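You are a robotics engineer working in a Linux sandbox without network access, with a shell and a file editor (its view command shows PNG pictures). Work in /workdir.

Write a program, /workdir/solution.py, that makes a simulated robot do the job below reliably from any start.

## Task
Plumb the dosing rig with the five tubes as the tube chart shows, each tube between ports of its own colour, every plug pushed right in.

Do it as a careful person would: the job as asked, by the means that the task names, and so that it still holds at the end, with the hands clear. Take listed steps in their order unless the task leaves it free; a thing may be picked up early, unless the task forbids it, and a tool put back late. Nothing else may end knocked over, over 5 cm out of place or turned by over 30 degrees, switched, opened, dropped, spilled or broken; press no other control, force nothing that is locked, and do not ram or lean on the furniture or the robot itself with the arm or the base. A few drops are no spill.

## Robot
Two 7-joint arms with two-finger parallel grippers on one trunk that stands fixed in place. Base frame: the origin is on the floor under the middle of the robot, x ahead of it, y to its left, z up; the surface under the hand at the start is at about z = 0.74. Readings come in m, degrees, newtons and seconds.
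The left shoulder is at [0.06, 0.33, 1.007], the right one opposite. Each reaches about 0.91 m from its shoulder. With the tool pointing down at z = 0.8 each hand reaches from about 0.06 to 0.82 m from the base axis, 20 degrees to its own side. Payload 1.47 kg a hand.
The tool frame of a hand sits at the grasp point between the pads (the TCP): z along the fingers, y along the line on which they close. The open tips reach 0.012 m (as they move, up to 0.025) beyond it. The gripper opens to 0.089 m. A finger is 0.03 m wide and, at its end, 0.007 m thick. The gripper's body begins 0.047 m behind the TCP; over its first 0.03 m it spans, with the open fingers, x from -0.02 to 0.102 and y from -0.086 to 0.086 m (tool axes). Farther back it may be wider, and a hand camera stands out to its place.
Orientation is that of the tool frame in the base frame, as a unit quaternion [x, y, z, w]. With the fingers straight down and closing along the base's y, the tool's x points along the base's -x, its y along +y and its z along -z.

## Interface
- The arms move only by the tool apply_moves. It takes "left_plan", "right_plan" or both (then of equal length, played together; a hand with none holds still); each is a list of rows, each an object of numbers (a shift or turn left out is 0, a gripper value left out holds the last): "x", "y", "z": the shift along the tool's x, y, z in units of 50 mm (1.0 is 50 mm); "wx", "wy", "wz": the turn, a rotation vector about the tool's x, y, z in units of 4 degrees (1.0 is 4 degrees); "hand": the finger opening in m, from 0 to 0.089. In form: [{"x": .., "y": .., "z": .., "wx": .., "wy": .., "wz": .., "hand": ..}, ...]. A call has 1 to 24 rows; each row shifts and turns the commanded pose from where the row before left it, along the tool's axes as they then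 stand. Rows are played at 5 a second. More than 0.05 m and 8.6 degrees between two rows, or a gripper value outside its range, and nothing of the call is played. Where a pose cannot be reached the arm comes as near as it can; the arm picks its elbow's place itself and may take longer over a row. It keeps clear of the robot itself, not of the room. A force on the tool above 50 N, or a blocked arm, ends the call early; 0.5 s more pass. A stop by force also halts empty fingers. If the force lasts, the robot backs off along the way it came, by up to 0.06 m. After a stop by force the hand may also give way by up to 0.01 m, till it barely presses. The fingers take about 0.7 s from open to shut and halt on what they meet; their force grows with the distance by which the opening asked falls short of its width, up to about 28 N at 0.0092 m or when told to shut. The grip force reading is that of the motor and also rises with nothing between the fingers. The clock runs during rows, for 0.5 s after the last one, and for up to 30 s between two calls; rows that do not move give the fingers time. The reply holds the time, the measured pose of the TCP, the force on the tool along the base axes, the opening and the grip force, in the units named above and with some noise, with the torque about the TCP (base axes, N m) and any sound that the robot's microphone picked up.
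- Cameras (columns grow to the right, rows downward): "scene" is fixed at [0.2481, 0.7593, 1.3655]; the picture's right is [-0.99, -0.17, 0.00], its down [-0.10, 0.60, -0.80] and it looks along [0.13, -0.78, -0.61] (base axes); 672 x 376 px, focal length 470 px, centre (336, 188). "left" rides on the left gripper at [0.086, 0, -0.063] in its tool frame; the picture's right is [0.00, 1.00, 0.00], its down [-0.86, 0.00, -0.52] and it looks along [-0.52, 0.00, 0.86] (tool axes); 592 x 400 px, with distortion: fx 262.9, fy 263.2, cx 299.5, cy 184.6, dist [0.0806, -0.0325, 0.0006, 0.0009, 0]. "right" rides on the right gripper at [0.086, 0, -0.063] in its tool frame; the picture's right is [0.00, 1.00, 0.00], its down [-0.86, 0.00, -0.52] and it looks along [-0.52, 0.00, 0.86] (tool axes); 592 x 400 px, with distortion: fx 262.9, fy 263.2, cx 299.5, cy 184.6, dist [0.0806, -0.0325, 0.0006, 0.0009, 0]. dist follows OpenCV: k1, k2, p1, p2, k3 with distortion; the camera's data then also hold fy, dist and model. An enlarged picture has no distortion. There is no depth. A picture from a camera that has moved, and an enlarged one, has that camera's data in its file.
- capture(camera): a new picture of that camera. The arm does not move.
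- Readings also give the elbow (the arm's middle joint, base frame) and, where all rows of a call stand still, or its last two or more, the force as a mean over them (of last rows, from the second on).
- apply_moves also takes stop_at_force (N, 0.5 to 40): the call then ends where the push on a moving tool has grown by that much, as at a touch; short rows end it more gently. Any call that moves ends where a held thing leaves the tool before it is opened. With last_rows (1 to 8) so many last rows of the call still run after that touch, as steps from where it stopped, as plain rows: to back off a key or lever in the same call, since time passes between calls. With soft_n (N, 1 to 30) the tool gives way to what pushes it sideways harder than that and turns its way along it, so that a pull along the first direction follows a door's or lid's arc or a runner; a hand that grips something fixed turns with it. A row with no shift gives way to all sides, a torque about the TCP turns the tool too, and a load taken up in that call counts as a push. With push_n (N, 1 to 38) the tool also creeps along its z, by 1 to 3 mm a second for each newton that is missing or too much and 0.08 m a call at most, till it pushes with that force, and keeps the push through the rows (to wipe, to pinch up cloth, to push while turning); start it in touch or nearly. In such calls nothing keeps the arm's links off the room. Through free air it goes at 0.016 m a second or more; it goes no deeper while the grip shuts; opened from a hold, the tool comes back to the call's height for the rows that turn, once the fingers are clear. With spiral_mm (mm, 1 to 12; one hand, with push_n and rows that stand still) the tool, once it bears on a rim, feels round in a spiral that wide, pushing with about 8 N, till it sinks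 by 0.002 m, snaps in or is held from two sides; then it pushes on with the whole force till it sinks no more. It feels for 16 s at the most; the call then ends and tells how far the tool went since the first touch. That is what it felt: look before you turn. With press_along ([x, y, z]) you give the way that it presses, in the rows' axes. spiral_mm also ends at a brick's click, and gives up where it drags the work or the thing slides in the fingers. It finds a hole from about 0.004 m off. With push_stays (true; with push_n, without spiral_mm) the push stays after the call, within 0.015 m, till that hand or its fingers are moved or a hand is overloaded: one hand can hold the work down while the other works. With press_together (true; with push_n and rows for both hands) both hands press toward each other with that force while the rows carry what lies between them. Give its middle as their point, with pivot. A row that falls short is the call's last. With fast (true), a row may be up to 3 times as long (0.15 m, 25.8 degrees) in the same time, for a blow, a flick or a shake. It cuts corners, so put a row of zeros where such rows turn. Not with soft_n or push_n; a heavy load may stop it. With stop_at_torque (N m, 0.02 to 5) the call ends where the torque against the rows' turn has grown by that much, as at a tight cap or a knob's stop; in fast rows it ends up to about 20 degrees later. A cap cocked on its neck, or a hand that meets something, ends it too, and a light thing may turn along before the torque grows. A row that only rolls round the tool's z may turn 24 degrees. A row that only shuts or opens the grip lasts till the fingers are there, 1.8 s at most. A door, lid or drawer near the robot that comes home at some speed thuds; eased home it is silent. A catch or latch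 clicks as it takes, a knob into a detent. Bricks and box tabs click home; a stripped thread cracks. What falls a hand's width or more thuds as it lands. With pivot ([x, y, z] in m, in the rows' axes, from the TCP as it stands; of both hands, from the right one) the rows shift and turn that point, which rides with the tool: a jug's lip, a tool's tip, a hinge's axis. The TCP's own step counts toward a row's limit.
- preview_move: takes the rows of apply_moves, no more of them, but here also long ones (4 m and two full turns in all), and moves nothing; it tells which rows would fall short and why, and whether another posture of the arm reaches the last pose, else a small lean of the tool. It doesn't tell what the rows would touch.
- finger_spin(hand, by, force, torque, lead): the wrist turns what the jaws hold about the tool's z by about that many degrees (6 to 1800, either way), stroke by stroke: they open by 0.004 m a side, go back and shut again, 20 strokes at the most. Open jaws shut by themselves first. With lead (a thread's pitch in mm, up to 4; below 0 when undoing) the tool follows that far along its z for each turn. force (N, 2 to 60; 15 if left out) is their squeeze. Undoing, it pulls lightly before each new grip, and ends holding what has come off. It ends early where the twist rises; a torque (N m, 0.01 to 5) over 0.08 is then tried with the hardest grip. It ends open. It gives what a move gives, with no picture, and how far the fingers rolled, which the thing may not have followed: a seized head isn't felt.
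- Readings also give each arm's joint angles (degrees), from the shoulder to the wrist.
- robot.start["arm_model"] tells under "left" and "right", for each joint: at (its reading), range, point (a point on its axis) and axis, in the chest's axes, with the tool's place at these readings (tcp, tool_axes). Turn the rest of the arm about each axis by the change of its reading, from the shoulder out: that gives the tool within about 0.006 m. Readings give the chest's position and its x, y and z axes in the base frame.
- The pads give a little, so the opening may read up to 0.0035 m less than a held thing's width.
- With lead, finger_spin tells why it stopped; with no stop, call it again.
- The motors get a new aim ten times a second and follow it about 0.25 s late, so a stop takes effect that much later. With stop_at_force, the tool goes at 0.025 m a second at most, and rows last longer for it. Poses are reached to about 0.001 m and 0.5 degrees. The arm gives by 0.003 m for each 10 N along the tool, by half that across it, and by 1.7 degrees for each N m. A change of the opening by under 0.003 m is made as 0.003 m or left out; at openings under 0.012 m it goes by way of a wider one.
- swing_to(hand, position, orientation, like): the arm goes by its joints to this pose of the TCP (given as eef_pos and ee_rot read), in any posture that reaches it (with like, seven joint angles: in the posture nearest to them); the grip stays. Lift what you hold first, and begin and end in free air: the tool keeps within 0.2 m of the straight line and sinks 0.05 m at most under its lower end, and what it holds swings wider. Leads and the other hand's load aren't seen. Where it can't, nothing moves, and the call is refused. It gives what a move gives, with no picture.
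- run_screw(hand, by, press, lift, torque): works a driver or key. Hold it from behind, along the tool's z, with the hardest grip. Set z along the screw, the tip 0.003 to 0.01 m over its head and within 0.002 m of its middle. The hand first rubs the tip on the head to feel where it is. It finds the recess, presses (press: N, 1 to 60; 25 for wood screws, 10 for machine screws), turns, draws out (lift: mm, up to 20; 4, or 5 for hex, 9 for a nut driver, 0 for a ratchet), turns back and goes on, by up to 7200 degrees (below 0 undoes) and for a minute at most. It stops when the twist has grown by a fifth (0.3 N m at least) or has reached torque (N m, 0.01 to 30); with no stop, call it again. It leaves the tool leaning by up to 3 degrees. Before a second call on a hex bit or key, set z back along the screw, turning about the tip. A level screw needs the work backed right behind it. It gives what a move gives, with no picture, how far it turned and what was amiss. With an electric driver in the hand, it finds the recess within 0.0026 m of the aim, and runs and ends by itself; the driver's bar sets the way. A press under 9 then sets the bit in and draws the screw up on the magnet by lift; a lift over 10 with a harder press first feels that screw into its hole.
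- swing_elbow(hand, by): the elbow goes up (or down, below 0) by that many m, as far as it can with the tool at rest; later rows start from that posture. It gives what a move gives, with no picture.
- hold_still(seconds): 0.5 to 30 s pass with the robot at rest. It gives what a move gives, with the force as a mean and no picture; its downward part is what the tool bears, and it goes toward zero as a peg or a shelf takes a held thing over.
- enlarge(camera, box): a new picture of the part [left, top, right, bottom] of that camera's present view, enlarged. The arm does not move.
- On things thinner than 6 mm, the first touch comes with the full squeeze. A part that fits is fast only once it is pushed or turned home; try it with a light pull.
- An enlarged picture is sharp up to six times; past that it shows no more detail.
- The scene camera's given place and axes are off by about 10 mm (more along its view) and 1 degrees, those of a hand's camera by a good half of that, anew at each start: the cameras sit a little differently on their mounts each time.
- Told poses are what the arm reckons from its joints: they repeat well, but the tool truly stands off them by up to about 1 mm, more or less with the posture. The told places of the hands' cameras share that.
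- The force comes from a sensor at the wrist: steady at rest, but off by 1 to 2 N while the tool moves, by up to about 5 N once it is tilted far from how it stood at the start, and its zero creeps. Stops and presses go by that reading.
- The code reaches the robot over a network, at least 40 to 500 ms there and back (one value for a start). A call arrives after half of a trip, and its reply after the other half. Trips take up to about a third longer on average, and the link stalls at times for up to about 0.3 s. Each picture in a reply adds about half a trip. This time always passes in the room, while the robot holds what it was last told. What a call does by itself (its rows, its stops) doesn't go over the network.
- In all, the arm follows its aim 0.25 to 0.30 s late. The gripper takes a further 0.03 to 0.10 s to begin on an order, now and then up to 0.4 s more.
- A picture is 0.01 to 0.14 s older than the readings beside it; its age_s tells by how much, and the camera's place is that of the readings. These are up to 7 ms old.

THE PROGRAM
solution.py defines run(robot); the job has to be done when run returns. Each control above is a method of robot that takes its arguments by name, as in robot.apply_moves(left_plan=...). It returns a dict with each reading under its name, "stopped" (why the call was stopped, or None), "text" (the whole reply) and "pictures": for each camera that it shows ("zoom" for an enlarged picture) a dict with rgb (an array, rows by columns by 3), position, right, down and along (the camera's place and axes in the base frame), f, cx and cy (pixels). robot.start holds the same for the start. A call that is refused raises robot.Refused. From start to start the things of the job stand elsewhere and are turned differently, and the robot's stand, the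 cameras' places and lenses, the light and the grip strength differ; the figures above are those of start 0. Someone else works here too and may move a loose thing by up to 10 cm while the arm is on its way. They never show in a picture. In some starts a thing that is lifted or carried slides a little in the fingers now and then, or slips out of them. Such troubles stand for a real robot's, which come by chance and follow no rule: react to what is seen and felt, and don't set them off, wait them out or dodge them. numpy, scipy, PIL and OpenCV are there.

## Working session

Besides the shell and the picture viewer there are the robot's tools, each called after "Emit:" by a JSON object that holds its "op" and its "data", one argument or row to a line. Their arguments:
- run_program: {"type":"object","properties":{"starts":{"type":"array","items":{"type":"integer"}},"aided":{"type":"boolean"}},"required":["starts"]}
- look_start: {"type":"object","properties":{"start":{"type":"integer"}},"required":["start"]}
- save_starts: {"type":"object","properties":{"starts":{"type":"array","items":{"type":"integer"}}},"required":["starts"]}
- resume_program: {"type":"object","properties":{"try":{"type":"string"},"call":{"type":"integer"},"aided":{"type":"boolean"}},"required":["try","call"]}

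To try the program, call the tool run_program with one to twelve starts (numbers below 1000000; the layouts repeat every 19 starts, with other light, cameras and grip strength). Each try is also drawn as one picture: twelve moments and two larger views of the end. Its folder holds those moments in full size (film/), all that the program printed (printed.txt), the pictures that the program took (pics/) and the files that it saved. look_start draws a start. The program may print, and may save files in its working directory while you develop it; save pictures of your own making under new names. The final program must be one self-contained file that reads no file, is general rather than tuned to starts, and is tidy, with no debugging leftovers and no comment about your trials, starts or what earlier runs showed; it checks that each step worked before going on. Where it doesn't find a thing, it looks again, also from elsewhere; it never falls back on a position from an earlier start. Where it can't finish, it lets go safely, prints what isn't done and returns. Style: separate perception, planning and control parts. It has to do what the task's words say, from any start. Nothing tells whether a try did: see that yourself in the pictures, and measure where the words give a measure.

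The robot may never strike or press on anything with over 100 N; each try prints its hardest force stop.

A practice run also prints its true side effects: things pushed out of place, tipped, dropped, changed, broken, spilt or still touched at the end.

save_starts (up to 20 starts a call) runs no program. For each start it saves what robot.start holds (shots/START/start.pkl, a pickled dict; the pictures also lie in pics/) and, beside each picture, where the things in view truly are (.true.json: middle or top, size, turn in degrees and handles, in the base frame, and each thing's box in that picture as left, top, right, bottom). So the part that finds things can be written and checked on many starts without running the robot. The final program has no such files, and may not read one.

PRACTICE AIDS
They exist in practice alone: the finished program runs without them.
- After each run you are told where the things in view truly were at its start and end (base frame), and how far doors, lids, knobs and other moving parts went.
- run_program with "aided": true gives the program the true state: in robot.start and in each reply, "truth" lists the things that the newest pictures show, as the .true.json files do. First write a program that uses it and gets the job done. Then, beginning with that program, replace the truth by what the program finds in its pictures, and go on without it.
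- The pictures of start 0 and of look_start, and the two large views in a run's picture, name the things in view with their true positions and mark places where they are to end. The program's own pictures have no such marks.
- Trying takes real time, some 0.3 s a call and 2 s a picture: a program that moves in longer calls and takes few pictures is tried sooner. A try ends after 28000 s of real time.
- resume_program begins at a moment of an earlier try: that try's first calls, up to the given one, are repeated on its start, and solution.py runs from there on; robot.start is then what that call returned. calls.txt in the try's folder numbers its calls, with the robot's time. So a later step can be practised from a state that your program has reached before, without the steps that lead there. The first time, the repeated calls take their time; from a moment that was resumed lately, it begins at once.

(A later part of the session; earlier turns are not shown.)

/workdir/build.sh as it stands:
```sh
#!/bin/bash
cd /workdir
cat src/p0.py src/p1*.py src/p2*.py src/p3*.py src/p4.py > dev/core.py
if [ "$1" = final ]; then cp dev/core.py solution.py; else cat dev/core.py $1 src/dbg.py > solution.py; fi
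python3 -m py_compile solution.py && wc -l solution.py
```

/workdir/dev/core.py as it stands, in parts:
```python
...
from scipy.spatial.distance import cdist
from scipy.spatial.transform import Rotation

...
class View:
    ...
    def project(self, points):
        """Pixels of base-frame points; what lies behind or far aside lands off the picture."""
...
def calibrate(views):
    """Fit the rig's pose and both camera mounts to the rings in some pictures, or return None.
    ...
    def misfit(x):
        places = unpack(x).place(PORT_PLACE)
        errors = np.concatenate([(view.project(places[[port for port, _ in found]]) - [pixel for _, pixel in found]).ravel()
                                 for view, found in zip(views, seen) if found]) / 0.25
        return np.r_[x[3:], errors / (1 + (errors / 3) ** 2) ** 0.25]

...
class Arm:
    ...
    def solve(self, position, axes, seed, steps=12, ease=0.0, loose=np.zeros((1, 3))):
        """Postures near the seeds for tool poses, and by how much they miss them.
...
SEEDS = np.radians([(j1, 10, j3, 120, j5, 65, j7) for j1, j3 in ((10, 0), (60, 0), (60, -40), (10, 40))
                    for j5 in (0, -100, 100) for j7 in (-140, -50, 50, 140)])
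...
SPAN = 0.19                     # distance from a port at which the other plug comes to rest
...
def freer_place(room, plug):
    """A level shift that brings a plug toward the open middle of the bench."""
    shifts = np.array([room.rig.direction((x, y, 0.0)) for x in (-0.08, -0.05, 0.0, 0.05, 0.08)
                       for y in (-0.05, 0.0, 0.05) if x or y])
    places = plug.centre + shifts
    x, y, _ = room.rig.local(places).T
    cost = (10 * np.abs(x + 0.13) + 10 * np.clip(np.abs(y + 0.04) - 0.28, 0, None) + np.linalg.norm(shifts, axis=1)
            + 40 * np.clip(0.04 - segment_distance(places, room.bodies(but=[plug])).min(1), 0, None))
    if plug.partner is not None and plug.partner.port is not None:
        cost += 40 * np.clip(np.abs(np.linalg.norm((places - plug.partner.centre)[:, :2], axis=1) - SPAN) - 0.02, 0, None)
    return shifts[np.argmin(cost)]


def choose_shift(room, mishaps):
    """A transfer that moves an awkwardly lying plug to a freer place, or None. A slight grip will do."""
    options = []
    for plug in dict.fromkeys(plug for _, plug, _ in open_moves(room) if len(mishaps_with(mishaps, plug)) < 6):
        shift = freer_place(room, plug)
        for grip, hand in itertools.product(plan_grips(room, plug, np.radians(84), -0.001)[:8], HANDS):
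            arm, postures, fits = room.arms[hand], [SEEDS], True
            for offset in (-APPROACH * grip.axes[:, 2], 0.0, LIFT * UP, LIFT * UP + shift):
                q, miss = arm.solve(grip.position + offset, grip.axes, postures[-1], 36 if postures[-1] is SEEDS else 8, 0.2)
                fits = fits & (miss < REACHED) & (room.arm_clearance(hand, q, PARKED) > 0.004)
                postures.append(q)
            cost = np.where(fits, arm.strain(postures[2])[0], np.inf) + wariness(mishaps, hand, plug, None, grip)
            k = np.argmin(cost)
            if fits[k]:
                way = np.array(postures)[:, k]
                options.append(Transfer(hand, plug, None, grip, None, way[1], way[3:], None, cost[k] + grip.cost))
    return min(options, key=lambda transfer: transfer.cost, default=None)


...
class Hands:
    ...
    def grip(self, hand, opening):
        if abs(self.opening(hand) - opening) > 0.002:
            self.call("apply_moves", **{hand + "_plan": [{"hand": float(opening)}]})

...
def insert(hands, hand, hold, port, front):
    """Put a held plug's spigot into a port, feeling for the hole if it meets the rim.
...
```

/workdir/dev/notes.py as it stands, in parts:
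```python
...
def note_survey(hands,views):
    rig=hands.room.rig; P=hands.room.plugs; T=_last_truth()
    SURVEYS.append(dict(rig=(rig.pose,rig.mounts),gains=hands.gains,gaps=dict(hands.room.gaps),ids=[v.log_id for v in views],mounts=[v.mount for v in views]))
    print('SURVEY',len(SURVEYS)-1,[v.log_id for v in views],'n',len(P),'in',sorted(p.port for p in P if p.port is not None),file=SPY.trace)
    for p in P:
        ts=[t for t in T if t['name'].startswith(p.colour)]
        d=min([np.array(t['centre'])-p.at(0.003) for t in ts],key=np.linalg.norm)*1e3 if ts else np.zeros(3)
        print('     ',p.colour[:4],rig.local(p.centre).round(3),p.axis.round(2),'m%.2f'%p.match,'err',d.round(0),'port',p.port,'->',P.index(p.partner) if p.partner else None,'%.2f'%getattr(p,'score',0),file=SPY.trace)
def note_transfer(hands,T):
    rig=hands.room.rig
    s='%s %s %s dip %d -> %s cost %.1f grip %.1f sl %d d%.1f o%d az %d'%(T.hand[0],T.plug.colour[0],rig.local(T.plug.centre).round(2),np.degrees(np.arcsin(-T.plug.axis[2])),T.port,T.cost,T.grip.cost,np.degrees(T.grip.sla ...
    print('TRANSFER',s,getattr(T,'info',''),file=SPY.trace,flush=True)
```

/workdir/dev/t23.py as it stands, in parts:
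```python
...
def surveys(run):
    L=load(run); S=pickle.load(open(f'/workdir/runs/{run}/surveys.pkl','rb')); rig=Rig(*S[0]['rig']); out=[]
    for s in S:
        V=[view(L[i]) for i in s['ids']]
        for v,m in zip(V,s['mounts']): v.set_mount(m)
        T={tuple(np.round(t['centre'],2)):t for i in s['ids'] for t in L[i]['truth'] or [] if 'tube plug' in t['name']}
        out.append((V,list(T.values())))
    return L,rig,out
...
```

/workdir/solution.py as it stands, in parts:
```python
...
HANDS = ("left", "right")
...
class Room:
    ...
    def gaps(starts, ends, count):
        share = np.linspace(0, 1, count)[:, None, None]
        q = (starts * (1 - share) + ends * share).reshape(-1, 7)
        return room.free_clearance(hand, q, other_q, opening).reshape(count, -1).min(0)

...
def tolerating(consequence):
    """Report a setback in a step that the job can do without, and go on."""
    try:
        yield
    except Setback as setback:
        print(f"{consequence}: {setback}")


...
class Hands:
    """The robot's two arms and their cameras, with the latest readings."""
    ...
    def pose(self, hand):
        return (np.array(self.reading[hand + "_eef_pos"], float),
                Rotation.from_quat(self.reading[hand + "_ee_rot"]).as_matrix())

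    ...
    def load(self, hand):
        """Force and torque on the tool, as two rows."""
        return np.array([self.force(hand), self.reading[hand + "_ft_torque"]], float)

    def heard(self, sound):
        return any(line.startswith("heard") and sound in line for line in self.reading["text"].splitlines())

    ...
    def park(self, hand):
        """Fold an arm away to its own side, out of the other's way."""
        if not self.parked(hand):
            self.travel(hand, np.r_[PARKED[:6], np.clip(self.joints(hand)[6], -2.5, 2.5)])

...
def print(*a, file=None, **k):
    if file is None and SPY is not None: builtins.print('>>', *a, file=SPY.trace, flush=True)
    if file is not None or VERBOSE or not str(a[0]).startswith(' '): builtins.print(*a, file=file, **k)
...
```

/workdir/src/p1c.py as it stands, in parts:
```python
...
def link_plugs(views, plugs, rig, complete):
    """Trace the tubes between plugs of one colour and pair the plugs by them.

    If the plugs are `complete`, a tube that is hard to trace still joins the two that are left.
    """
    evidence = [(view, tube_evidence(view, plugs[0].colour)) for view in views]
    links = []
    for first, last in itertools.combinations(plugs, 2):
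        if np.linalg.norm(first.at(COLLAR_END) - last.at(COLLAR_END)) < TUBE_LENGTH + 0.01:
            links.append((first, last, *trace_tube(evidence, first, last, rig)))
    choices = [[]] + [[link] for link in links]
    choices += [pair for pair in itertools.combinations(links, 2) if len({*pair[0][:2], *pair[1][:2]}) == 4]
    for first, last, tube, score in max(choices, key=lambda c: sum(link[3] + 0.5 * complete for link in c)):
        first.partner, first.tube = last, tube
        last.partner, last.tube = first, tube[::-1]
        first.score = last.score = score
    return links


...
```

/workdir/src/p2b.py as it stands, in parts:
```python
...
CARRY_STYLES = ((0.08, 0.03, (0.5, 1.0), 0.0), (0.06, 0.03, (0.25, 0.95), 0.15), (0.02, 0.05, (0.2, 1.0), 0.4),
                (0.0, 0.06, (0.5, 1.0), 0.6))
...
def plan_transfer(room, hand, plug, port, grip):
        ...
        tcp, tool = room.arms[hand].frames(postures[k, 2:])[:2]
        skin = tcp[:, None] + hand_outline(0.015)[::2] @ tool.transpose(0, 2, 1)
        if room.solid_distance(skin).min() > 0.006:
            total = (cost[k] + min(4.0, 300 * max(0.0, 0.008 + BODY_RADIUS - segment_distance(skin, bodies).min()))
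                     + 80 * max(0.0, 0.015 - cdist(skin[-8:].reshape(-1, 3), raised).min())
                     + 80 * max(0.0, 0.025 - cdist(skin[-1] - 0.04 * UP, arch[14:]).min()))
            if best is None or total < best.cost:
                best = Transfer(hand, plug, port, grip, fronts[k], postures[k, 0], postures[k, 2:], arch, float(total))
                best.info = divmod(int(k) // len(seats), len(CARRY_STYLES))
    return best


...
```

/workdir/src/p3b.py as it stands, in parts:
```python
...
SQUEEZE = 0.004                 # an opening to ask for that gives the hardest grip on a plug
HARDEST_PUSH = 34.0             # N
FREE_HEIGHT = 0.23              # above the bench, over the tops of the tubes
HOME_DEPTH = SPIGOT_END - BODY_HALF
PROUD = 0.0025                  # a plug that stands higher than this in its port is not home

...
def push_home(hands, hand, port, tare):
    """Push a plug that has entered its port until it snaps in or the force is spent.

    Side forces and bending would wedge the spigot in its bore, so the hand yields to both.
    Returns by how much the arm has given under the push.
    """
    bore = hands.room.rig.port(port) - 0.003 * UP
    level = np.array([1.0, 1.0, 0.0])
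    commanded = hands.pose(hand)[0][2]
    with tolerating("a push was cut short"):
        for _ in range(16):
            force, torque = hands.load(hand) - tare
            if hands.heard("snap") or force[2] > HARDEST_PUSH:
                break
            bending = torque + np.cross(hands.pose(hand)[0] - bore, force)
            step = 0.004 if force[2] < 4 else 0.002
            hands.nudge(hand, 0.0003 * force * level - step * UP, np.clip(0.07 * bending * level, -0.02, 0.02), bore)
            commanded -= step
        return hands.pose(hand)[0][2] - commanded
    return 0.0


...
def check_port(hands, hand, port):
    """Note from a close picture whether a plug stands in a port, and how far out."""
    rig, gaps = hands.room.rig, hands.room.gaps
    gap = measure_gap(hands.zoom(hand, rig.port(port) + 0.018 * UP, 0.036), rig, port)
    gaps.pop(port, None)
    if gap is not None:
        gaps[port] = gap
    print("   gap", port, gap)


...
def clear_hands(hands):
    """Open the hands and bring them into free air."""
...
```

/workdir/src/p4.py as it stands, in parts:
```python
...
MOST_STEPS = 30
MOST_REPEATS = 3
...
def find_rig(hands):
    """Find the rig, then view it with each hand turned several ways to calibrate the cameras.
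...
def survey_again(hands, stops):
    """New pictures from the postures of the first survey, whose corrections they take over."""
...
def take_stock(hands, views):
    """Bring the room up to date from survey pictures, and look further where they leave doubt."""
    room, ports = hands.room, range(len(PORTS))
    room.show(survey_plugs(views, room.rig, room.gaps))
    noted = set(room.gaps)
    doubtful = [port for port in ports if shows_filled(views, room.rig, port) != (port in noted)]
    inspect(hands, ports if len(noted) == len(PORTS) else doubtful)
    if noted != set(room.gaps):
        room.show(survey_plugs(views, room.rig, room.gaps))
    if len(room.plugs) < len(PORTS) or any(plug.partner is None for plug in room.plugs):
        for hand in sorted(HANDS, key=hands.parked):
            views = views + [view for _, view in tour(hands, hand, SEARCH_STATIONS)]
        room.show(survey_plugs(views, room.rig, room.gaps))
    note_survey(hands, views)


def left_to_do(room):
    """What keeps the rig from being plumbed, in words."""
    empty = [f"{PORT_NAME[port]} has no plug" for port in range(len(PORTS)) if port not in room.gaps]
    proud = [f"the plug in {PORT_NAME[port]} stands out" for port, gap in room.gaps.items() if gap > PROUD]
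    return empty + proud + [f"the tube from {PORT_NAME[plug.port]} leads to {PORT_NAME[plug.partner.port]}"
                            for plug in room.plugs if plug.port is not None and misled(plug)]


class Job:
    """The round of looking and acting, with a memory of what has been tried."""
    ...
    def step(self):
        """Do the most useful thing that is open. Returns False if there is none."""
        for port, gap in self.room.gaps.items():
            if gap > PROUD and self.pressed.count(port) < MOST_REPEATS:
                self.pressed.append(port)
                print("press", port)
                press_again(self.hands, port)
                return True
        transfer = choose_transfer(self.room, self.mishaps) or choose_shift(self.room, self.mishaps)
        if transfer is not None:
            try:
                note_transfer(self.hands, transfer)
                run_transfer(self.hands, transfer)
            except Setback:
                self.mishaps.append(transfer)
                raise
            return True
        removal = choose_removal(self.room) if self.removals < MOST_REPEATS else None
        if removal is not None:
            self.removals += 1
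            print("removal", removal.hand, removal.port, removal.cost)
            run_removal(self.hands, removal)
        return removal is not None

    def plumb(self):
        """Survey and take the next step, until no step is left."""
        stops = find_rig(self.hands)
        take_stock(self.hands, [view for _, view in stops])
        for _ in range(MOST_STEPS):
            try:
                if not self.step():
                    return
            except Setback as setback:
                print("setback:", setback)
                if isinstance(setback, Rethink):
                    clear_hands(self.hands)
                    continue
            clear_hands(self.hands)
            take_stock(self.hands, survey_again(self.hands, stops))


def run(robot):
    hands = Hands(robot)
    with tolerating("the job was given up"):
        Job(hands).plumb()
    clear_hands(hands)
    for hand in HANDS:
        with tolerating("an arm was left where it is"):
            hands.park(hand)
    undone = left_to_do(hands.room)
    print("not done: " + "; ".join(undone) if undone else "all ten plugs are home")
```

```bash
cd /workdir && python3 - <<'E'
import re
def sub(f,a,b):
    s=open(f).read(); assert s.count(a)==1,(f,a,s.count(a)); open(f,'w').write(s.replace(a,b))
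sub('src/p1c.py',"        first.score = last.score = score\n    return links\n","")
sub('src/p1c.py',"for first, last, tube, score in max(","for first, last, tube, _ in max(")
sub('src/p2b.py',"                best.info = divmod(int(k) // len(seats), len(CARRY_STYLES))\n","")
sub('src/p3b.py','''    print("   gap", port, gap)\n''',"")
sub('src/p3b.py','''HARDEST_PUSH = 34.0             # N
''','''HARDEST_PUSH = 34.0             # N, to make a plug snap in
LAST_PUSH = 18.0                # N, to close the gap that is left after the snap
''')
sub('src/p3b.py','PROUD = 0.0025 ','PROUD = 0.0015 ')
sub('src/p3b.py','''    """Push a plug that has entered its port until it snaps in or the force is spent.
''','''    """Push a plug that has entered its port until it has snapped in and bears firmly, or the force is spent.
''')
sub('src/p3b.py','''    commanded = hands.pose(hand)[0][2]
''','''    commanded, limit = hands.pose(hand)[0][2], HARDEST_PUSH
''')
sub('src/p3b.py','''        for _ in range(16):
            force, torque = hands.load(hand) - tare
            if hands.heard("snap") or force[2] > HARDEST_PUSH:
                break
''','''        for _ in range(16):
            force, torque = hands.load(hand) - tare
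            if hands.heard("snap"):
                limit = LAST_PUSH
            if force[2] > limit:
                break
''')
sub('src/p4.py',"    note_survey(hands, views)\n","")
sub('src/p4.py','''                print("press", port)\n''',"")
sub('src/p4.py',"                note_transfer(self.hands, transfer)\n","")
sub('src/p4.py','''            print("removal", removal.hand, removal.port, removal.cost)\n''',"")
s=open('src/p4.py').read()
i=s.index('    def plumb(self):')
s=s[:i]+'''    def plumb(self):
        """Survey and take the next step, until all is done or fresh surveys show no step any more."""
        stops = find_rig(self.hands)
        take_stock(self.hands, [view for _, view in stops])
        idle = 0
        for _ in range(MOST_STEPS):
            if not left_to_do(self.room) or idle == MOST_REPEATS:
                return
            try:
                idle = 0 if self.step() else idle + 1
            except Setback as setback:
                print("setback:", setback)
                if isinstance(setback, Rethink):
                    clear_hands(self.hands)
                    continue
            clear_hands(self.hands)
            take_stock(self.hands, survey_again(self.hands, stops))


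def run(robot):
    hands = Hands(robot)
    try:
        Job(hands).plumb()
    except Exception as trouble:                # whatever ends the job, the hands must let go and clear off
        print(f"the job was given up: {trouble!r}")
    clear_hands(hands)
    for hand in HANDS:
        with tolerating("an arm was left where it is"):
            hands.park(hand)
    undone = left_to_do(hands.room)
    print("not done: " + "; ".join(undone) if undone else "all ten plugs are home")
'''
open('src/p4.py','w').write(s)
s=open('dev/notes.py').read()
s=s.replace(",'%.2f'%getattr(p,'score',0)","")
s+='''
_take_stock,_run_transfer,_check_port,_press_again,_run_removal=take_stock,run_transfer,check_port,press_again,run_removal
def take_stock(hands,views): _take_stock(hands,views); note_survey(hands,views)
def run_transfer(hands,T): note_transfer(hands,T); _run_transfer(hands,T)
def check_port(hands,hand,port): _check_port(hands,hand,port); print("   gap",port,hands.room.gaps.get(port))
def press_again(hands,port): print("press",port); _press_again(hands,port)
def run_removal(hands,R): print("removal",R.hand,R.port,R.cost); _run_removal(hands,R)
'''
open('dev/notes.py','w').write(s)
E
./build.sh final; python3 -m pyflakes solution.py 2>&1 | head; python3 -m pycodestyle --max-line-length=120 solution.py 2>&1 | head -30; awk 'length>120{print FILENAME": "FNR": "length}' src/p*.py
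python3 - <<'E'
import ast,re,collections
src=open('/workdir/solution.py').read(); t=ast.parse(src)
names=collections.Counter(re.findall(r'[A-Za-z_]\w*',src))
for n in ast.walk(t):
    if isinstance(n,(ast.FunctionDef,ast.ClassDef)) and names[n.name]<2: print('unused def',n.name)
    if isinstance(n,ast.Name) and isinstance(n.ctx,ast.Store) and names[n.id]<2 and n.id!='_': print('unused',n.id,n.lineno)
for f in ast.walk(t):
    if isinstance(f,ast.FunctionDef):
        loads={n.id for n in ast.walk(f) if isinstance(n,ast.Name) and isinstance(n.ctx,ast.Load)}
        for a in f.args.args:
            if a.arg not in loads and a.arg!='self': print('unused arg',f.name,a.arg)
        for n in ast.walk(f):
            if isinstance(n,ast.Name) and isinstance(n.ctx,ast.Store) and n.id not in loads and n.id!='_': print('unused local',f.name,n.id)
L=src.split('\n')
for i,l in enumerate(L):
    if l.startswith(('# ====','# ----','def ','class ','@dataclass','@context')) and not L[i-1].startswith(('#','@')):
        k=0
        while L[i-1-k]=='': k+=1
        print(i+1,k,l[:50]) if k!=2 and not L[i-1-k].startswith('#') else None
E
```

```text
2163 solution.py
python3.13: No module named pyflakes
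python3.13: No module named pycodestyle
src/p1b.py: 62: 124
src/p2b.py: 476: 122
src/p2b.py: 488: 125
22 1 # ================================================
345 3 @dataclass
757 1 # ================================================
1022 3 # ------------------------------------------------
1532 1 # ================================================
```

```bash
cd /workdir && python3 - <<'E'
def sub(f,a,b):
    s=open(f).read(); assert s.count(a)==1,(f,a,s.count(a)); open(f,'w').write(s.replace(a,b))
sub('src/p1b.py','''        errors = np.concatenate([(view.project(places[[port for port, _ in found]]) - [pixel for _, pixel in found]).ravel()
                                 for view, found in zip(views, seen) if found]) / 0.25
''','''        errors = np.concatenate([view.project(places[[port for port, _ in found]]) - [pixel for _, pixel in found]
                                 for view, found in zip(views, seen) if found]).ravel() / 0.25
''')
sub('src/p2b.py','''        cost += 40 * np.clip(np.abs(np.linalg.norm((places - plug.partner.centre)[:, :2], axis=1) - SPAN) - 0.02, 0, None)
''','''        spans = np.linalg.norm((places - plug.partner.centre)[:, :2], axis=1)
        cost += 40 * np.clip(np.abs(spans - SPAN) - 0.02, 0, None)
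''')
sub('src/p2b.py','''                q, miss = arm.solve(grip.position + offset, grip.axes, postures[-1], 36 if postures[-1] is SEEDS else 8, 0.2)
''','''                steps = 36 if postures[-1] is SEEDS else 8
                q, miss = arm.solve(grip.position + offset, grip.axes, postures[-1], steps, 0.2)
''')
E
cat > build.sh <<'E'
#!/bin/bash
cd /workdir
python3 - <<'P'
parts=['p0','p1','p1b','p1c','p2','p2b','p3','p3b','p4']
open('dev/core.py','w').write('\n\n\n'.join(open(f'src/{p}.py').read().strip('\n') for p in parts)+'\n')
P
if [ "$1" = final ]; then cp dev/core.py solution.py; else cat dev/core.py $1 src/dbg.py > solution.py; fi
python3 -m py_compile solution.py && wc -l solution.py
E
sed -i 's/^from scipy.spatial.transform import Rotation$/from scipy.spatial.transform import Rotation\n/' src/p0.py
./build.sh final; sed -n 1,30p solution.py; grep -n "print(" solution.py; grep -n -i "start\b\|trial\|earlier\|debug" solution.py | grep "#\|\"\"\"" ; python3 - <<'E'
import sys; sys.path.insert(0,'/workdir/dev')
from ld import *
L=load('027_start34'); V=[view(e) for e in L[:13] if e['box'] is None]
r=calibrate(V); print(r.pose, pickle.load(open('/workdir/runs/027_start34/surveys.pkl','rb'))[0]['rig'][0])
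E
```

```text
2166 solution.py
"""Plumb the dosing rig: plug five tubes into the ports that the tube chart pairs.

The program repeats one cycle until every port is filled: survey the bench with the hand
cameras, choose a loose plug and its port, grip the plug across its body, stand it upright,
aim it by sight, push it home and check that it holds.

Parts: description of the equipment, perception, planning, control, and the job itself.
Lengths are in metres and angles in radians unless a name says otherwise.
"""
import itertools
from contextlib import contextmanager
from dataclasses import dataclass

import cv2
import numpy as np
from scipy.linalg import block_diag
from scipy.ndimage import map_coordinates, uniform_filter1d
from scipy.optimize import least_squares
from scipy.spatial.distance import cdist
from scipy.spatial.transform import Rotation


# ======================================================================================
# The equipment
# ======================================================================================

TABLE_Z = 0.74
BENCH_COLOUR = np.array([1.13, 1.0, 0.77])              # red, green and blue under neutral light
UP = np.array([0.0, 0.0, 1.0])
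HANDS = ("left", "right")
1561:        print(f"{consequence}: {setback}")
2147:                print("setback:", setback)
2160:        print(f"the job was given up: {trouble!r}")
2166:    print("not done: " + "; ".join(undone) if undone else "all ten plugs are home")
897:        """The plugs in the ports, but for one port, as segments that take in the tube's stiff start."""
1679:        """Bring an empty hand to a posture; if the way is barred, once more from a freer start."""
1742:    """From the start of the approach, find a plug closely and grip it. Returns the grip made."""
[0.5275 0.0448 0.74   0.0032] [0.5275 0.0448 0.74   0.0031]
```

```bash
cd /workdir && sed -i 's/^aim it by sight, push it home and check that it holds\.$/aim it by sight, push it home and check from close by that it stands flush./' src/p0.py && ./build.sh final && mkdir -p old/src_029 && cp src/*.py old/src_029/
```

```text
2166 solution.py
```

Emit:
{"op": "run_program", "data": {
  "starts": [100,101,102,103,104,105,106,107,108,109,110,111]
}}

```text
start 100: the program ran to its end; ended at 1258 s after 575 calls; force stops 0; side effects: none; picture: runs/029_start100/film.png
truly, at the start (base frame, m): green tube middle [0.381, 0.109, 0.743]; green tube plug middle [0.374, 0.266, 0.747], turned -178.0 degrees; green tube plug middle [0.389, -0.047, 0.747], turned 3.0 degrees; blue tube middle [0.438, 0.012, 0.743]; blue tube plug middle [0.443, 0.169, 0.747], turned 175.0 degrees; blue tube plug middle [0.434, -0.145, 0.747], turned 3.0 degrees; green tube middle [0.485, 0.149, 0.743]; green tube plug middle [0.498, 0.305, 0.747], turned 175.0 degrees; green tube plug middle [0.474, -0.008, 0.747], turned -4.0 degrees; blue tube middle [0.528, -0.02, 0.743]; blue tube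 plug middle [0.521, 0.137, 0.747], turned 179.0 degrees; blue tube plug middle [0.536, -0.177, 0.747], turned 7.0 degrees; yellow tube middle [0.549, 0.047, 0.743]; yellow tube plug middle [0.538, 0.203, 0.747], turned 177.0 degrees; yellow tube plug middle [0.56, -0.11, 0.747], turned 8.0 degrees; purple carpet specimen middle [0.51, 0.475, 0.745], turned -92.0 degrees
truly, at the end (base frame, m): green tube middle [0.637, -0.032, 0.883]; green tube plug middle [0.628, 0.024, 0.806], turned -34.0 degrees; green tube plug middle [0.642, -0.075, 0.79], turned 172.0 degrees; blue tube middle [0.639, -0.08, 0.881]; blue tube plug middle [0.628, -0.018, 0.806], turned -37.0 degrees; blue tube plug middle [0.642, -0.115, 0.79], turned 139.0 degrees; green tube middle [0.635, 0.186, 0.89]; green tube plug middle [0.63, 0.255, 0.816], turned 12.0 degrees; green tube plug middle [0.628, 0.108, 0.806], turned -133.0 degrees; blue tube middle [0.635, 0.126, 0.894]; blue tube plug middle [0.63, 0.18, 0.816], turned 34.0 degrees; blue tube plug middle [0.628, 0.066, 0.806], turned -149.0 degrees; yellow tube middle [0.638, -0.179, 0.89]; yellow tube plug middle [0.642, -0.155, 0.79], turned 19.0 degrees; yellow tube plug middle [0.634, -0.245, 0.83], turned -132.0 degrees
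all ten plugs are home

start 101: the program ran to its end; ended at 1109 s after 547 calls; force stops 0; side effects: none; picture: runs/029_start101/film.png
truly, at the start (base frame, m): green tube middle [0.243, 0.06, 0.743]; green tube plug middle [0.251, -0.097, 0.747], turned 3.0 degrees; blue tube middle [0.276, -0.118, 0.743]; blue tube plug middle [0.278, 0.039, 0.747], turned 175.0 degrees; blue tube plug middle [0.275, -0.275, 0.747], turned 6.0 degrees; green tube middle [0.371, 0.091, 0.743]; green tube plug middle [0.333, 0.243, 0.748], turned -171.0 degrees; green tube plug middle [0.404, -0.063, 0.748], turned 14.0 degrees; blue tube middle [0.352, -0.112, 0.743]; blue tube plug middle [0.349, 0.045, 0.747], turned 177.0 degrees; blue tube plug middle [0.356, -0.269, 0.747], turned 6.0 degrees; yellow tube middle [0.418, -0.089, 0.743]; yellow tube plug middle [0.4, 0.067, 0.747], turned -177.0 degrees; yellow tube plug middle [0.433, -0.245, 0.747], turned 9.0 degrees; tube chart middle [0.698, -0.046, 0.873], turned -96.0 degrees; purple carpet specimen middle [0.36, 0.375, 0.745], turned -92.0 degrees
truly, at the end (base frame, m): green tube middle [0.482, 0.086, 0.89]; green tube plug middle [0.48, 0.155, 0.816], turned 30.0 degrees; green tube plug middle [0.478, 0.008, 0.806], turned -146.0 degrees; blue tube middle [0.49, -0.179, 0.881]; blue tube plug middle [0.492, -0.215, 0.79], turned 155.0 degrees; green tube middle [0.486, -0.132, 0.882]; green tube plug middle [0.478, -0.076, 0.806], turned -4.0 degrees; green tube plug middle [0.492, -0.175, 0.79], turned 135.0 degrees; blue tube middle [0.487, 0.026, 0.894]; blue tube plug middle [0.48, 0.08, 0.816], turned 51.0 degrees; blue tube plug middle [0.478, -0.034, 0.806], turned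 -156.0 degrees; yellow tube middle [0.49, -0.281, 0.89]; yellow tube plug middle [0.484, -0.345, 0.83], turned 38.0 degrees; yellow tube plug middle [0.492, -0.255, 0.79], turned 166.0 degrees; pressure bar middle [0.28, -0.745, 0.754], turned -88.0 degrees; red carpet specimen middle [0.355, -0.58, 0.757], turned -88.0 degrees
all ten plugs are home

start 102: the program ran to its end; ended at 1051 s after 556 calls; force stops 0; side effects: none; picture: runs/029_start102/film.png
truly, at the start (base frame, m): green tube middle [0.347, 0.147, 0.743]; green tube plug middle [0.351, 0.304, 0.747], turned 178.0 degrees; green tube plug middle [0.344, -0.01, 0.747], turned -1.0 degrees; blue tube middle [0.318, -0.096, 0.743]; blue tube plug middle [0.315, 0.061, 0.747], turned 176.0 degrees; blue tube plug middle [0.322, -0.253, 0.747], turned 8.0 degrees; green tube middle [0.392, -0.045, 0.743]; green tube plug middle [0.371, 0.111, 0.747], turned -173.0 degrees; green tube plug middle [0.415, -0.2, 0.747], turned 9.0 degrees; blue tube middle [0.448, -0.116, 0.743]; blue tube plug middle [0.443, 0.041, 0.747], turned 178.0 degrees; blue tube plug middle [0.454, -0.273, 0.747], turned 7.0 degrees; yellow tube middle [0.512, 0.127, 0.743]; yellow tube plug middle [0.527, 0.283, 0.747], turned 168.0 degrees; yellow tube plug middle [0.497, -0.029, 0.747], turned -1.0 degrees; purple carpet specimen middle [0.46, 0.425, 0.745], turned -92.0 degrees
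truly, at the end (base frame, m): green tube middle [0.587, -0.082, 0.883]; green tube plug middle [0.578, -0.026, 0.806], turned -13.0 degrees; green tube plug middle [0.592, -0.125, 0.79], turned 139.0 degrees; blue tube middle [0.591, -0.113, 0.882]; blue tube plug middle [0.578, -0.068, 0.806], turned 85.0 degrees; blue tube plug middle [0.592, -0.165, 0.79], turned -153.0 degrees; green tube middle [0.584, 0.137, 0.89]; green tube plug middle [0.58, 0.205, 0.816], turned 17.0 degrees; green tube plug middle [0.578, 0.058, 0.806], turned -131.0 degrees; blue tube middle [0.582, 0.073, 0.895]; blue tube plug middle [0.58, 0.13, 0.816], turned 30.0 degrees; blue tube plug middle [0.578, 0.016, 0.806], turned -140.0 degrees; yellow tube middle [0.591, -0.229, 0.89]; yellow tube plug middle [0.592, -0.205, 0.79], turned -4.0 degrees; yellow tube plug middle [0.584, -0.295, 0.83], turned -130.0 degrees; pressure bar middle [0.38, -0.695, 0.754], turned -88.0 degrees
all ten plugs are home

start 103: the program ran to its end; ended at 1243 s after 605 calls; force stops 0; side effects: none; picture: runs/029_start103/film.png
truly, at the start (base frame, m): green tube middle [0.279, 0.134, 0.743]; green tube plug middle [0.291, 0.29, 0.747], turned 174.0 degrees; green tube plug middle [0.267, -0.023, 0.747], turned -3.0 degrees; blue tube middle [0.372, -0.01, 0.743]; blue tube plug middle [0.296, 0.127, 0.747], turned 33.0 degrees; blue tube plug middle [0.436, -0.153, 0.747], turned -159.0 degrees; green tube middle [0.359, 0.036, 0.748]; green tube plug middle [0.409, 0.185, 0.748], turned -21.0 degrees; green tube plug middle [0.298, -0.108, 0.748], turned 159.0 degrees; blue tube middle [0.394, -0.113, 0.745]; blue tube plug middle [0.416, 0.042, 0.747], turned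 169.0 degrees; blue tube plug middle [0.392, -0.27, 0.747], turned 1.0 degrees; yellow tube middle [0.453, 0.12, 0.743]; yellow tube plug middle [0.464, 0.276, 0.747], turned 168.0 degrees; yellow tube plug middle [0.442, -0.037, 0.747], turned 1.0 degrees; purple carpet specimen middle [0.41, 0.475, 0.745], turned -92.0 degrees
truly, at the end (base frame, m): green tube middle [0.53, 0.186, 0.89]; green tube plug middle [0.529, 0.255, 0.816], turned 35.0 degrees; green tube plug middle [0.528, 0.108, 0.806], turned -149.0 degrees; blue tube middle [0.541, -0.064, 0.882]; blue tube plug middle [0.528, -0.018, 0.806], turned 93.0 degrees; blue tube plug middle [0.542, -0.115, 0.79], turned -167.0 degrees; green tube middle [0.538, -0.028, 0.881]; green tube plug middle [0.528, 0.024, 0.806], turned -163.0 degrees; green tube plug middle [0.542, -0.075, 0.79], turned 64.0 degrees; blue tube middle [0.536, 0.124, 0.894]; blue tube plug middle [0.53, 0.18, 0.816], turned -26.0 degrees; blue tube plug middle [0.528, 0.066, 0.806], turned -98.0 degrees; yellow tube middle [0.545, -0.181, 0.89]; yellow tube plug middle [0.542, -0.155, 0.79], turned 43.0 degrees; yellow tube plug middle [0.534, -0.245, 0.83], turned 177.0 degrees; pressure bar middle [0.33, -0.645, 0.754], turned -88.0 degrees
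all ten plugs are home

start 104: the program ran to its end; ended at 1055 s after 580 calls; force stops 0; side effects: none; picture: runs/029_start104/film.png
truly, at the start (base frame, m): green tube middle [0.414, 0.028, 0.744]; green tube plug middle [0.39, 0.183, 0.747], turned -176.0 degrees; green tube plug middle [0.461, -0.121, 0.747], turned 20.0 degrees; blue tube middle [0.422, -0.078, 0.744]; blue tube plug middle [0.453, 0.071, 0.752], turned 66.0 degrees; blue tube plug middle [0.447, -0.23, 0.747], turned -162.0 degrees; green tube middle [0.452, 0.12, 0.743]; green tube plug middle [0.429, 0.275, 0.747], turned 179.0 degrees; green tube plug middle [0.476, -0.035, 0.747], turned 18.0 degrees; blue tube middle [0.497, -0.045, 0.743]; blue tube plug middle [0.501, 0.112, 0.747], turned 174.0 degrees; blue tube plug middle [0.495, -0.202, 0.747], turned 5.0 degrees; yellow tube middle [0.551, 0.143, 0.743]; yellow tube plug middle [0.56, 0.3, 0.747], turned 170.0 degrees; yellow tube plug middle [0.542, -0.014, 0.747], turned 1.0 degrees; hold-down frame middle [0.413, 0.54, 0.744], turned -89.0 degrees
truly, at the end (base frame, m): green tube middle [0.635, 0.236, 0.89]; green tube plug middle [0.63, 0.305, 0.816], turned 0.0 degrees; green tube plug middle [0.628, 0.158, 0.806], turned -103.0 degrees; blue tube middle [0.635, 0.176, 0.894]; blue tube plug middle [0.63, 0.23, 0.816], turned 65.0 degrees; blue tube plug middle [0.628, 0.116, 0.806], turned -148.0 degrees; green tube middle [0.637, 0.017, 0.882]; green tube plug middle [0.628, 0.074, 0.806], turned -19.0 degrees; green tube plug middle [0.642, -0.025, 0.79], turned 133.0 degrees; blue tube middle [0.638, -0.028, 0.881]; blue tube plug middle [0.628, 0.032, 0.806], turned -29.0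 degrees; blue tube plug middle [0.642, -0.065, 0.79], turned 124.0 degrees; yellow tube middle [0.638, -0.129, 0.89]; yellow tube plug middle [0.642, -0.105, 0.79], turned 39.0 degrees; yellow tube plug middle [0.634, -0.195, 0.83], turned -161.0 degrees
all ten plugs are home

start 105: the program ran to its end; ended at 1153 s after 624 calls; force stops 0; side effects: none; picture: runs/029_start105/film.png
truly, at the start (base frame, m): green tube middle [0.324, 0.116, 0.743]; green tube plug middle [0.314, 0.272, 0.747], turned -176.0 degrees; green tube plug middle [0.337, -0.041, 0.747], turned 5.0 degrees; blue tube middle [0.374, -0.032, 0.743]; blue tube plug middle [0.382, 0.124, 0.747], turned 172.0 degrees; blue tube plug middle [0.366, -0.189, 0.747], turned 3.0 degrees; green tube middle [0.403, 0.158, 0.743]; green tube plug middle [0.407, 0.315, 0.747], turned 178.0 degrees; green tube plug middle [0.402, 0.002, 0.747], turned 0.0 degrees; blue tube middle [0.452, 0.023, 0.743]; blue tube plug middle [0.435, 0.179, 0.747], turned -178.0 degrees; blue tube plug middle [0.47, -0.133, 0.747], turned 12.0 degrees; yellow tube middle [0.494, 0.186, 0.743]; yellow tube plug middle [0.517, 0.341, 0.747], turned 164.0 degrees; yellow tube plug middle [0.471, 0.031, 0.747], turned -4.0 degrees; purple carpet specimen middle [0.46, 0.525, 0.745], turned -92.0 degrees
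truly, at the end (base frame, m): green tube middle [0.591, 0.032, 0.881]; green tube plug middle [0.578, 0.074, 0.806], turned 59.0 degrees; green tube plug middle [0.592, -0.025, 0.79], turned -146.0 degrees; blue tube middle [0.591, -0.014, 0.882]; blue tube plug middle [0.578, 0.032, 0.806], turned 86.0 degrees; blue tube plug middle [0.592, -0.065, 0.79], turned -152.0 degrees; green tube middle [0.581, 0.225, 0.89]; green tube plug middle [0.58, 0.305, 0.816], turned -34.0 degrees; green tube plug middle [0.578, 0.158, 0.806], turned 37.0 degrees; blue tube middle [0.585, 0.174, 0.895]; blue tube plug middle [0.58, 0.23, 0.816], turned 12.0 degrees; blue tube plug middle [0.578, 0.116, 0.806], turned -129.0 degrees; yellow tube middle [0.587, -0.13, 0.89]; yellow tube plug middle [0.592, -0.105, 0.79], turned 35.0 degrees; yellow tube plug middle [0.584, -0.195, 0.83], turned -168.0 degrees; hold-down frame middle [0.363, 0.54, 0.744], turned -89.0 degrees
setback: the right arm fell short
all ten plugs are home

start 106: the program ran to its end; ended at 1599 s after 716 calls; force stops 0; side effects: none; picture: runs/029_start106/film.png
truly, at the start (base frame, m): green tube middle [0.395, 0.121, 0.743]; green tube plug middle [0.413, 0.277, 0.747], turned 173.0 degrees; green tube plug middle [0.379, -0.035, 0.747], turned -6.0 degrees; blue tube middle [0.401, 0.027, 0.743]; blue tube plug middle [0.414, 0.184, 0.747], turned 170.0 degrees; blue tube plug middle [0.388, -0.129, 0.747], turned 2.0 degrees; green tube middle [0.452, 0.112, 0.743]; green tube plug middle [0.45, 0.269, 0.747], turned -180.0 degrees; green tube plug middle [0.455, -0.045, 0.747], turned 2.0 degrees; blue tube middle [0.515, 0.007, 0.743]; blue tube plug middle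 [0.486, 0.161, 0.747], turned -173.0 degrees; blue tube plug middle [0.544, -0.147, 0.747], turned 15.0 degrees; yellow tube middle [0.536, 0.195, 0.743]; yellow tube plug middle [0.514, 0.351, 0.747], turned -179.0 degrees; yellow tube plug middle [0.558, 0.04, 0.747], turned 12.0 degrees; purple carpet specimen middle [0.51, 0.525, 0.745], turned -92.0 degrees
truly, at the end (base frame, m): green tube middle [0.63, 0.227, 0.89]; green tube plug middle [0.63, 0.305, 0.816], turned -16.0 degrees; green tube plug middle [0.628, 0.158, 0.806], turned 99.0 degrees; blue tube middle [0.632, 0.175, 0.894]; blue tube plug middle [0.63, 0.23, 0.816], turned 62.0 degrees; blue tube plug middle [0.628, 0.116, 0.806], turned -159.0 degrees; green tube middle [0.638, 0.017, 0.882]; green tube plug middle [0.628, 0.074, 0.806], turned -35.0 degrees; green tube plug middle [0.642, -0.025, 0.79], turned 134.0 degrees; blue tube middle [0.639, -0.029, 0.881]; blue tube plug middle [0.628, 0.032, 0.806], turned -25.0 degrees; blue tube plug middle [0.642, -0.065, 0.79], turned 119.0 degrees; yellow tube middle [0.631, -0.135, 0.847]; yellow tube plug middle [0.656, -0.174, 0.764], turned 30.0 degrees; yellow tube plug middle [0.634, -0.195, 0.832], turned 141.0 degrees
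setback: the plug slipped out of the fingers
not done: mixer OUT has no plug; spray IN has no plug

start 107: the program ran to its end; ended at 1212 s after 567 calls; force stops 0; side effects: none; picture: runs/029_start107/film.png
truly, at the start (base frame, m): green tube middle [0.239, 0.269, 0.743]; green tube plug middle [0.251, 0.426, 0.747], turned 176.0 degrees; green tube plug middle [0.23, 0.112, 0.747], turned -3.0 degrees; blue tube middle [0.312, -0.059, 0.743]; blue tube plug middle [0.282, 0.095, 0.747], turned -163.0 degrees; blue tube plug middle [0.318, -0.215, 0.747], turned -2.0 degrees; green tube middle [0.343, 0.163, 0.743]; green tube plug middle [0.348, 0.32, 0.747], turned 177.0 degrees; green tube plug middle [0.335, 0.006, 0.747], turned -5.0 degrees; blue tube middle [0.357, 0.068, 0.743]; blue tube plug middle [0.36, 0.225, 0.747], turned 174.0 degrees; blue tube plug middle [0.354, -0.089, 0.747], turned 6.0 degrees; yellow tube middle [0.39, 0.205, 0.743]; yellow tube plug middle [0.383, 0.362, 0.747], turned 176.0 degrees; yellow tube plug middle [0.398, 0.048, 0.747], turned 7.0 degrees; tube chart middle [0.697, 0.011, 0.873], turned -97.0 degrees
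truly, at the end (base frame, m): green tube middle [0.487, 0.08, 0.882]; green tube plug middle [0.478, 0.124, 0.806], turned 84.0 degrees; green tube plug middle [0.492, 0.025, 0.79], turned -163.0 degrees; blue tube middle [0.483, 0.224, 0.895]; blue tube plug middle [0.48, 0.28, 0.816], turned 18.0 degrees; blue tube plug middle [0.478, 0.166, 0.806], turned -133.0 degrees; green tube middle [0.484, 0.286, 0.89]; green tube plug middle [0.48, 0.355, 0.816], turned -13.0 degrees; green tube plug middle [0.478, 0.208, 0.806], turned -122.0 degrees; blue tube middle [0.496, 0.04, 0.881]; blue tube plug middle [0.478, 0.082, 0.806], turned 86.0 degrees; blue tube plug middle [0.492, -0.015, 0.79], turned -135.0 degrees; yellow tube middle [0.496, -0.096, 0.893]; yellow tube plug middle [0.492, -0.055, 0.79], turned -16.0 degrees; yellow tube plug middle [0.484, -0.145, 0.83], turned 100.0 degrees; hold-down frame middle [0.263, 0.59, 0.744], turned -89.0 degrees
all ten plugs are home

start 108: the program ran to its end; ended at 1152 s after 603 calls; force stops 0; side effects: none; picture: runs/029_start108/film.png
truly, at the start (base frame, m): green tube middle [0.318, 0.019, 0.743]; green tube plug middle [0.313, 0.176, 0.747], turned -179.0 degrees; green tube plug middle [0.324, -0.138, 0.747], turned 3.0 degrees; blue tube middle [0.379, 0.036, 0.743]; blue tube plug middle [0.359, 0.192, 0.747], turned -177.0 degrees; blue tube plug middle [0.399, -0.119, 0.747], turned 14.0 degrees; green tube middle [0.428, 0.143, 0.743]; green tube plug middle [0.45, 0.298, 0.747], turned 172.0 degrees; green tube plug middle [0.408, -0.013, 0.747], turned -7.0 degrees; blue tube middle [0.513, 0.069, 0.743]; blue tube plug middle [0.52, 0.225, 0.747], turned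 173.0 degrees; blue tube plug middle [0.505, -0.088, 0.747], turned 7.0 degrees; yellow tube middle [0.507, 0.167, 0.745]; yellow tube plug middle [0.492, 0.323, 0.747], turned -177.0 degrees; yellow tube plug middle [0.533, 0.012, 0.748], turned -4.0 degrees; purple carpet specimen middle [0.46, 0.525, 0.745], turned -92.0 degrees
truly, at the end (base frame, m): green tube middle [0.583, 0.236, 0.89]; green tube plug middle [0.58, 0.305, 0.816], turned 45.0 degrees; green tube plug middle [0.578, 0.158, 0.806], turned -146.0 degrees; blue tube middle [0.59, -0.015, 0.882]; blue tube plug middle [0.578, 0.032, 0.806], turned 66.0 degrees; blue tube plug middle [0.592, -0.065, 0.79], turned -154.0 degrees; green tube middle [0.59, 0.018, 0.883]; green tube plug middle [0.578, 0.074, 0.806], turned -35.0 degrees; green tube plug middle [0.592, -0.025, 0.79], turned 153.0 degrees; blue tube middle [0.581, 0.175, 0.894]; blue tube plug middle [0.579, 0.23, 0.816], turned 63.0 degrees; blue tube plug middle [0.578, 0.116, 0.806], turned -169.0 degrees; yellow tube middle [0.597, -0.145, 0.893]; yellow tube plug middle [0.592, -0.105, 0.79], turned -21.0 degrees; yellow tube plug middle [0.584, -0.195, 0.83], turned 113.0 degrees; hold-down frame middle [0.363, 0.54, 0.744], turned -89.0 degrees
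setback: the plug slipped out of the fingers
all ten plugs are home

start 109: the program ran to its end; ended at 1144 s after 627 calls; force stops 0; side effects: do blue tube3 is still touched; picture: runs/029_start109/film.png
truly, at the start (base frame, m): green tube middle [0.282, 0.049, 0.743]; green tube plug middle [0.297, 0.205, 0.747], turned 174.0 degrees; green tube plug middle [0.27, -0.108, 0.747], turned -4.0 degrees; blue tube middle [0.272, -0.07, 0.75]; blue tube plug middle [0.33, 0.072, 0.747], turned -35.0 degrees; blue tube plug middle [0.265, -0.224, 0.747], turned -170.0 degrees; green tube middle [0.377, 0.099, 0.743]; green tube plug middle [0.397, 0.255, 0.747], turned 172.0 degrees; green tube plug middle [0.359, -0.057, 0.747], turned -6.0 degrees; blue tube middle [0.282, 0.004, 0.747]; blue tube plug middle [0.337, 0.15, 0.748], turned -22.0 degrees; blue tube plug middle [0.202, -0.121, 0.717], turned -142.0 degrees; yellow tube middle [0.446, 0.084, 0.743]; yellow tube plug middle [0.44, 0.241, 0.747], turned 175.0 degrees; yellow tube plug middle [0.453, -0.073, 0.747], turned 6.0 degrees; tube chart middle [0.748, 0.034, 0.873], turned -101.0 degrees
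truly, at the end (base frame, m): green tube middle [0.533, 0.136, 0.89]; green tube plug middle [0.53, 0.205, 0.816], turned 8.0 degrees; green tube plug middle [0.528, 0.058, 0.806], turned -140.0 degrees; blue tube middle [0.536, -0.114, 0.881]; blue tube plug middle [0.528, -0.068, 0.806], turned 154.0 degrees; blue tube plug middle [0.542, -0.165, 0.79], turned 117.0 degrees; green tube middle [0.537, -0.081, 0.883]; green tube plug middle [0.528, -0.026, 0.806], turned -45.0 degrees; green tube plug middle [0.542, -0.125, 0.79], turned 161.0 degrees; blue tube middle [0.138, -0.061, 0.117]; blue tube plug middle [0.144, -0.182, 0.058], turned -132.0 degrees; yellow tube middle [0.539, -0.229, 0.89]; yellow tube plug middle [0.534, -0.295, 0.83], turned 46.0 degrees; yellow tube plug middle [0.542, -0.205, 0.79], turned -168.0 degrees; pressure bar middle [0.33, -0.695, 0.754], turned -88.0 degrees; rubbing finger middle [0.4, 0.67, 0.778], turned -90.0 degrees
not done: water OUT has no plug; pump IN blue has no plug

start 110: the program ran to its end; ended at 1235 s after 637 calls; force stops 0; side effects: none; picture: runs/029_start110/film.png
truly, at the start (base frame, m): green tube middle [0.306, 0.008, 0.743]; green tube plug middle [0.34, 0.161, 0.747], turned 165.0 degrees; green tube plug middle [0.277, -0.146, 0.747], turned -11.0 degrees; blue tube middle [0.432, -0.003, 0.743]; blue tube plug middle [0.421, 0.153, 0.747], turned 177.0 degrees; blue tube plug middle [0.443, -0.16, 0.747], turned 8.0 degrees; green tube middle [0.389, 0.099, 0.743]; green tube plug middle [0.405, 0.255, 0.747], turned 173.0 degrees; green tube plug middle [0.374, -0.057, 0.747], turned -4.0 degrees; blue tube middle [0.352, -0.075, 0.743]; blue tube plug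 middle [0.357, 0.082, 0.747], turned 174.0 degrees; blue tube plug middle [0.364, -0.231, 0.747], turned 7.0 degrees; yellow tube middle [0.447, 0.083, 0.745]; yellow tube plug middle [0.461, 0.239, 0.747], turned -5.0 degrees; yellow tube plug middle [0.42, -0.072, 0.748], turned -177.0 degrees; purple carpet specimen middle [0.41, 0.475, 0.745], turned -92.0 degrees
truly, at the end (base frame, m): green tube middle [0.538, -0.033, 0.883]; green tube plug middle [0.528, 0.024, 0.806], turned -49.0 degrees; green tube plug middle [0.542, -0.075, 0.79], turned 145.0 degrees; blue tube middle [0.533, 0.124, 0.894]; blue tube plug middle [0.53, 0.18, 0.816], turned 43.0 degrees; blue tube plug middle [0.528, 0.066, 0.806], turned -165.0 degrees; green tube middle [0.535, 0.182, 0.891]; green tube plug middle [0.53, 0.255, 0.816], turned -43.0 degrees; green tube plug middle [0.528, 0.108, 0.806], turned -150.0 degrees; blue tube middle [0.538, -0.065, 0.883]; blue tube plug middle [0.528, -0.018, 0.806], turned 61.0 degrees; blue tube plug middle [0.542, -0.115, 0.79], turned -153.0 degrees; yellow tube middle [0.544, -0.182, 0.89]; yellow tube plug middle [0.542, -0.155, 0.79], turned 40.0 degrees; yellow tube plug middle [0.534, -0.245, 0.83], turned -177.0 degrees; pressure bar middle [0.33, -0.645, 0.754], turned -88.0 degrees
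setback: the plug slipped out of the fingers
all ten plugs are home

start 111: the program ran to its end; ended at 1049 s after 554 calls; force stops 0; side effects: none; picture: runs/029_start111/film.png
truly, at the start (base frame, m): green tube middle [0.299, 0.042, 0.743]; green tube plug middle [0.298, 0.199, 0.747], turned 180.0 degrees; green tube plug middle [0.301, -0.115, 0.747], turned 1.0 degrees; blue tube middle [0.382, -0.043, 0.743]; blue tube plug middle [0.394, 0.113, 0.747], turned 170.0 degrees; blue tube plug middle [0.373, -0.2, 0.747], turned 43.0 degrees; green tube middle [0.446, -0.056, 0.743]; green tube plug middle [0.472, 0.099, 0.747], turned 164.0 degrees; green tube plug middle [0.428, -0.211, 0.747], turned 0.0 degrees; blue tube middle [0.39, -0.128, 0.743]; blue tube plug middle [0.398, 0.029, 0.747], turned 178.0 degrees; blue tube plug middle [0.381, -0.284, 0.747], turned -3.0 degrees; yellow tube middle [0.455, 0.016, 0.745]; yellow tube plug middle [0.453, 0.172, 0.747], turned 175.0 degrees; yellow tube plug middle [0.497, -0.133, 0.747], turned 24.0 degrees; red carpet specimen middle [0.405, -0.53, 0.757], turned -88.0 degrees
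truly, at the end (base frame, m): green tube middle [0.532, 0.137, 0.89]; green tube plug middle [0.53, 0.205, 0.816], turned 69.0 degrees; green tube plug middle [0.528, 0.058, 0.806], turned -156.0 degrees; blue tube middle [0.531, 0.063, 0.893]; blue tube plug middle [0.53, 0.13, 0.816], turned -11.0 degrees; blue tube plug middle [0.528, 0.016, 0.806], turned 66.0 degrees; green tube middle [0.533, -0.074, 0.882]; green tube plug middle [0.528, -0.026, 0.806], turned 87.0 degrees; green tube plug middle [0.542, -0.125, 0.79], turned -172.0 degrees; blue tube middle [0.542, -0.128, 0.881]; blue tube plug middle [0.528, -0.068, 0.806], turned -46.0 degrees; blue tube plug middle [0.542, -0.165, 0.79], turned 122.0 degrees; yellow tube middle [0.54, -0.23, 0.89]; yellow tube plug middle [0.534, -0.295, 0.83], turned 49.0 degrees; yellow tube plug middle [0.542, -0.205, 0.79], turned -178.0 degrees; pressure bar middle [0.33, -0.695, 0.754], turned -88.0 degrees
all ten plugs are home
```

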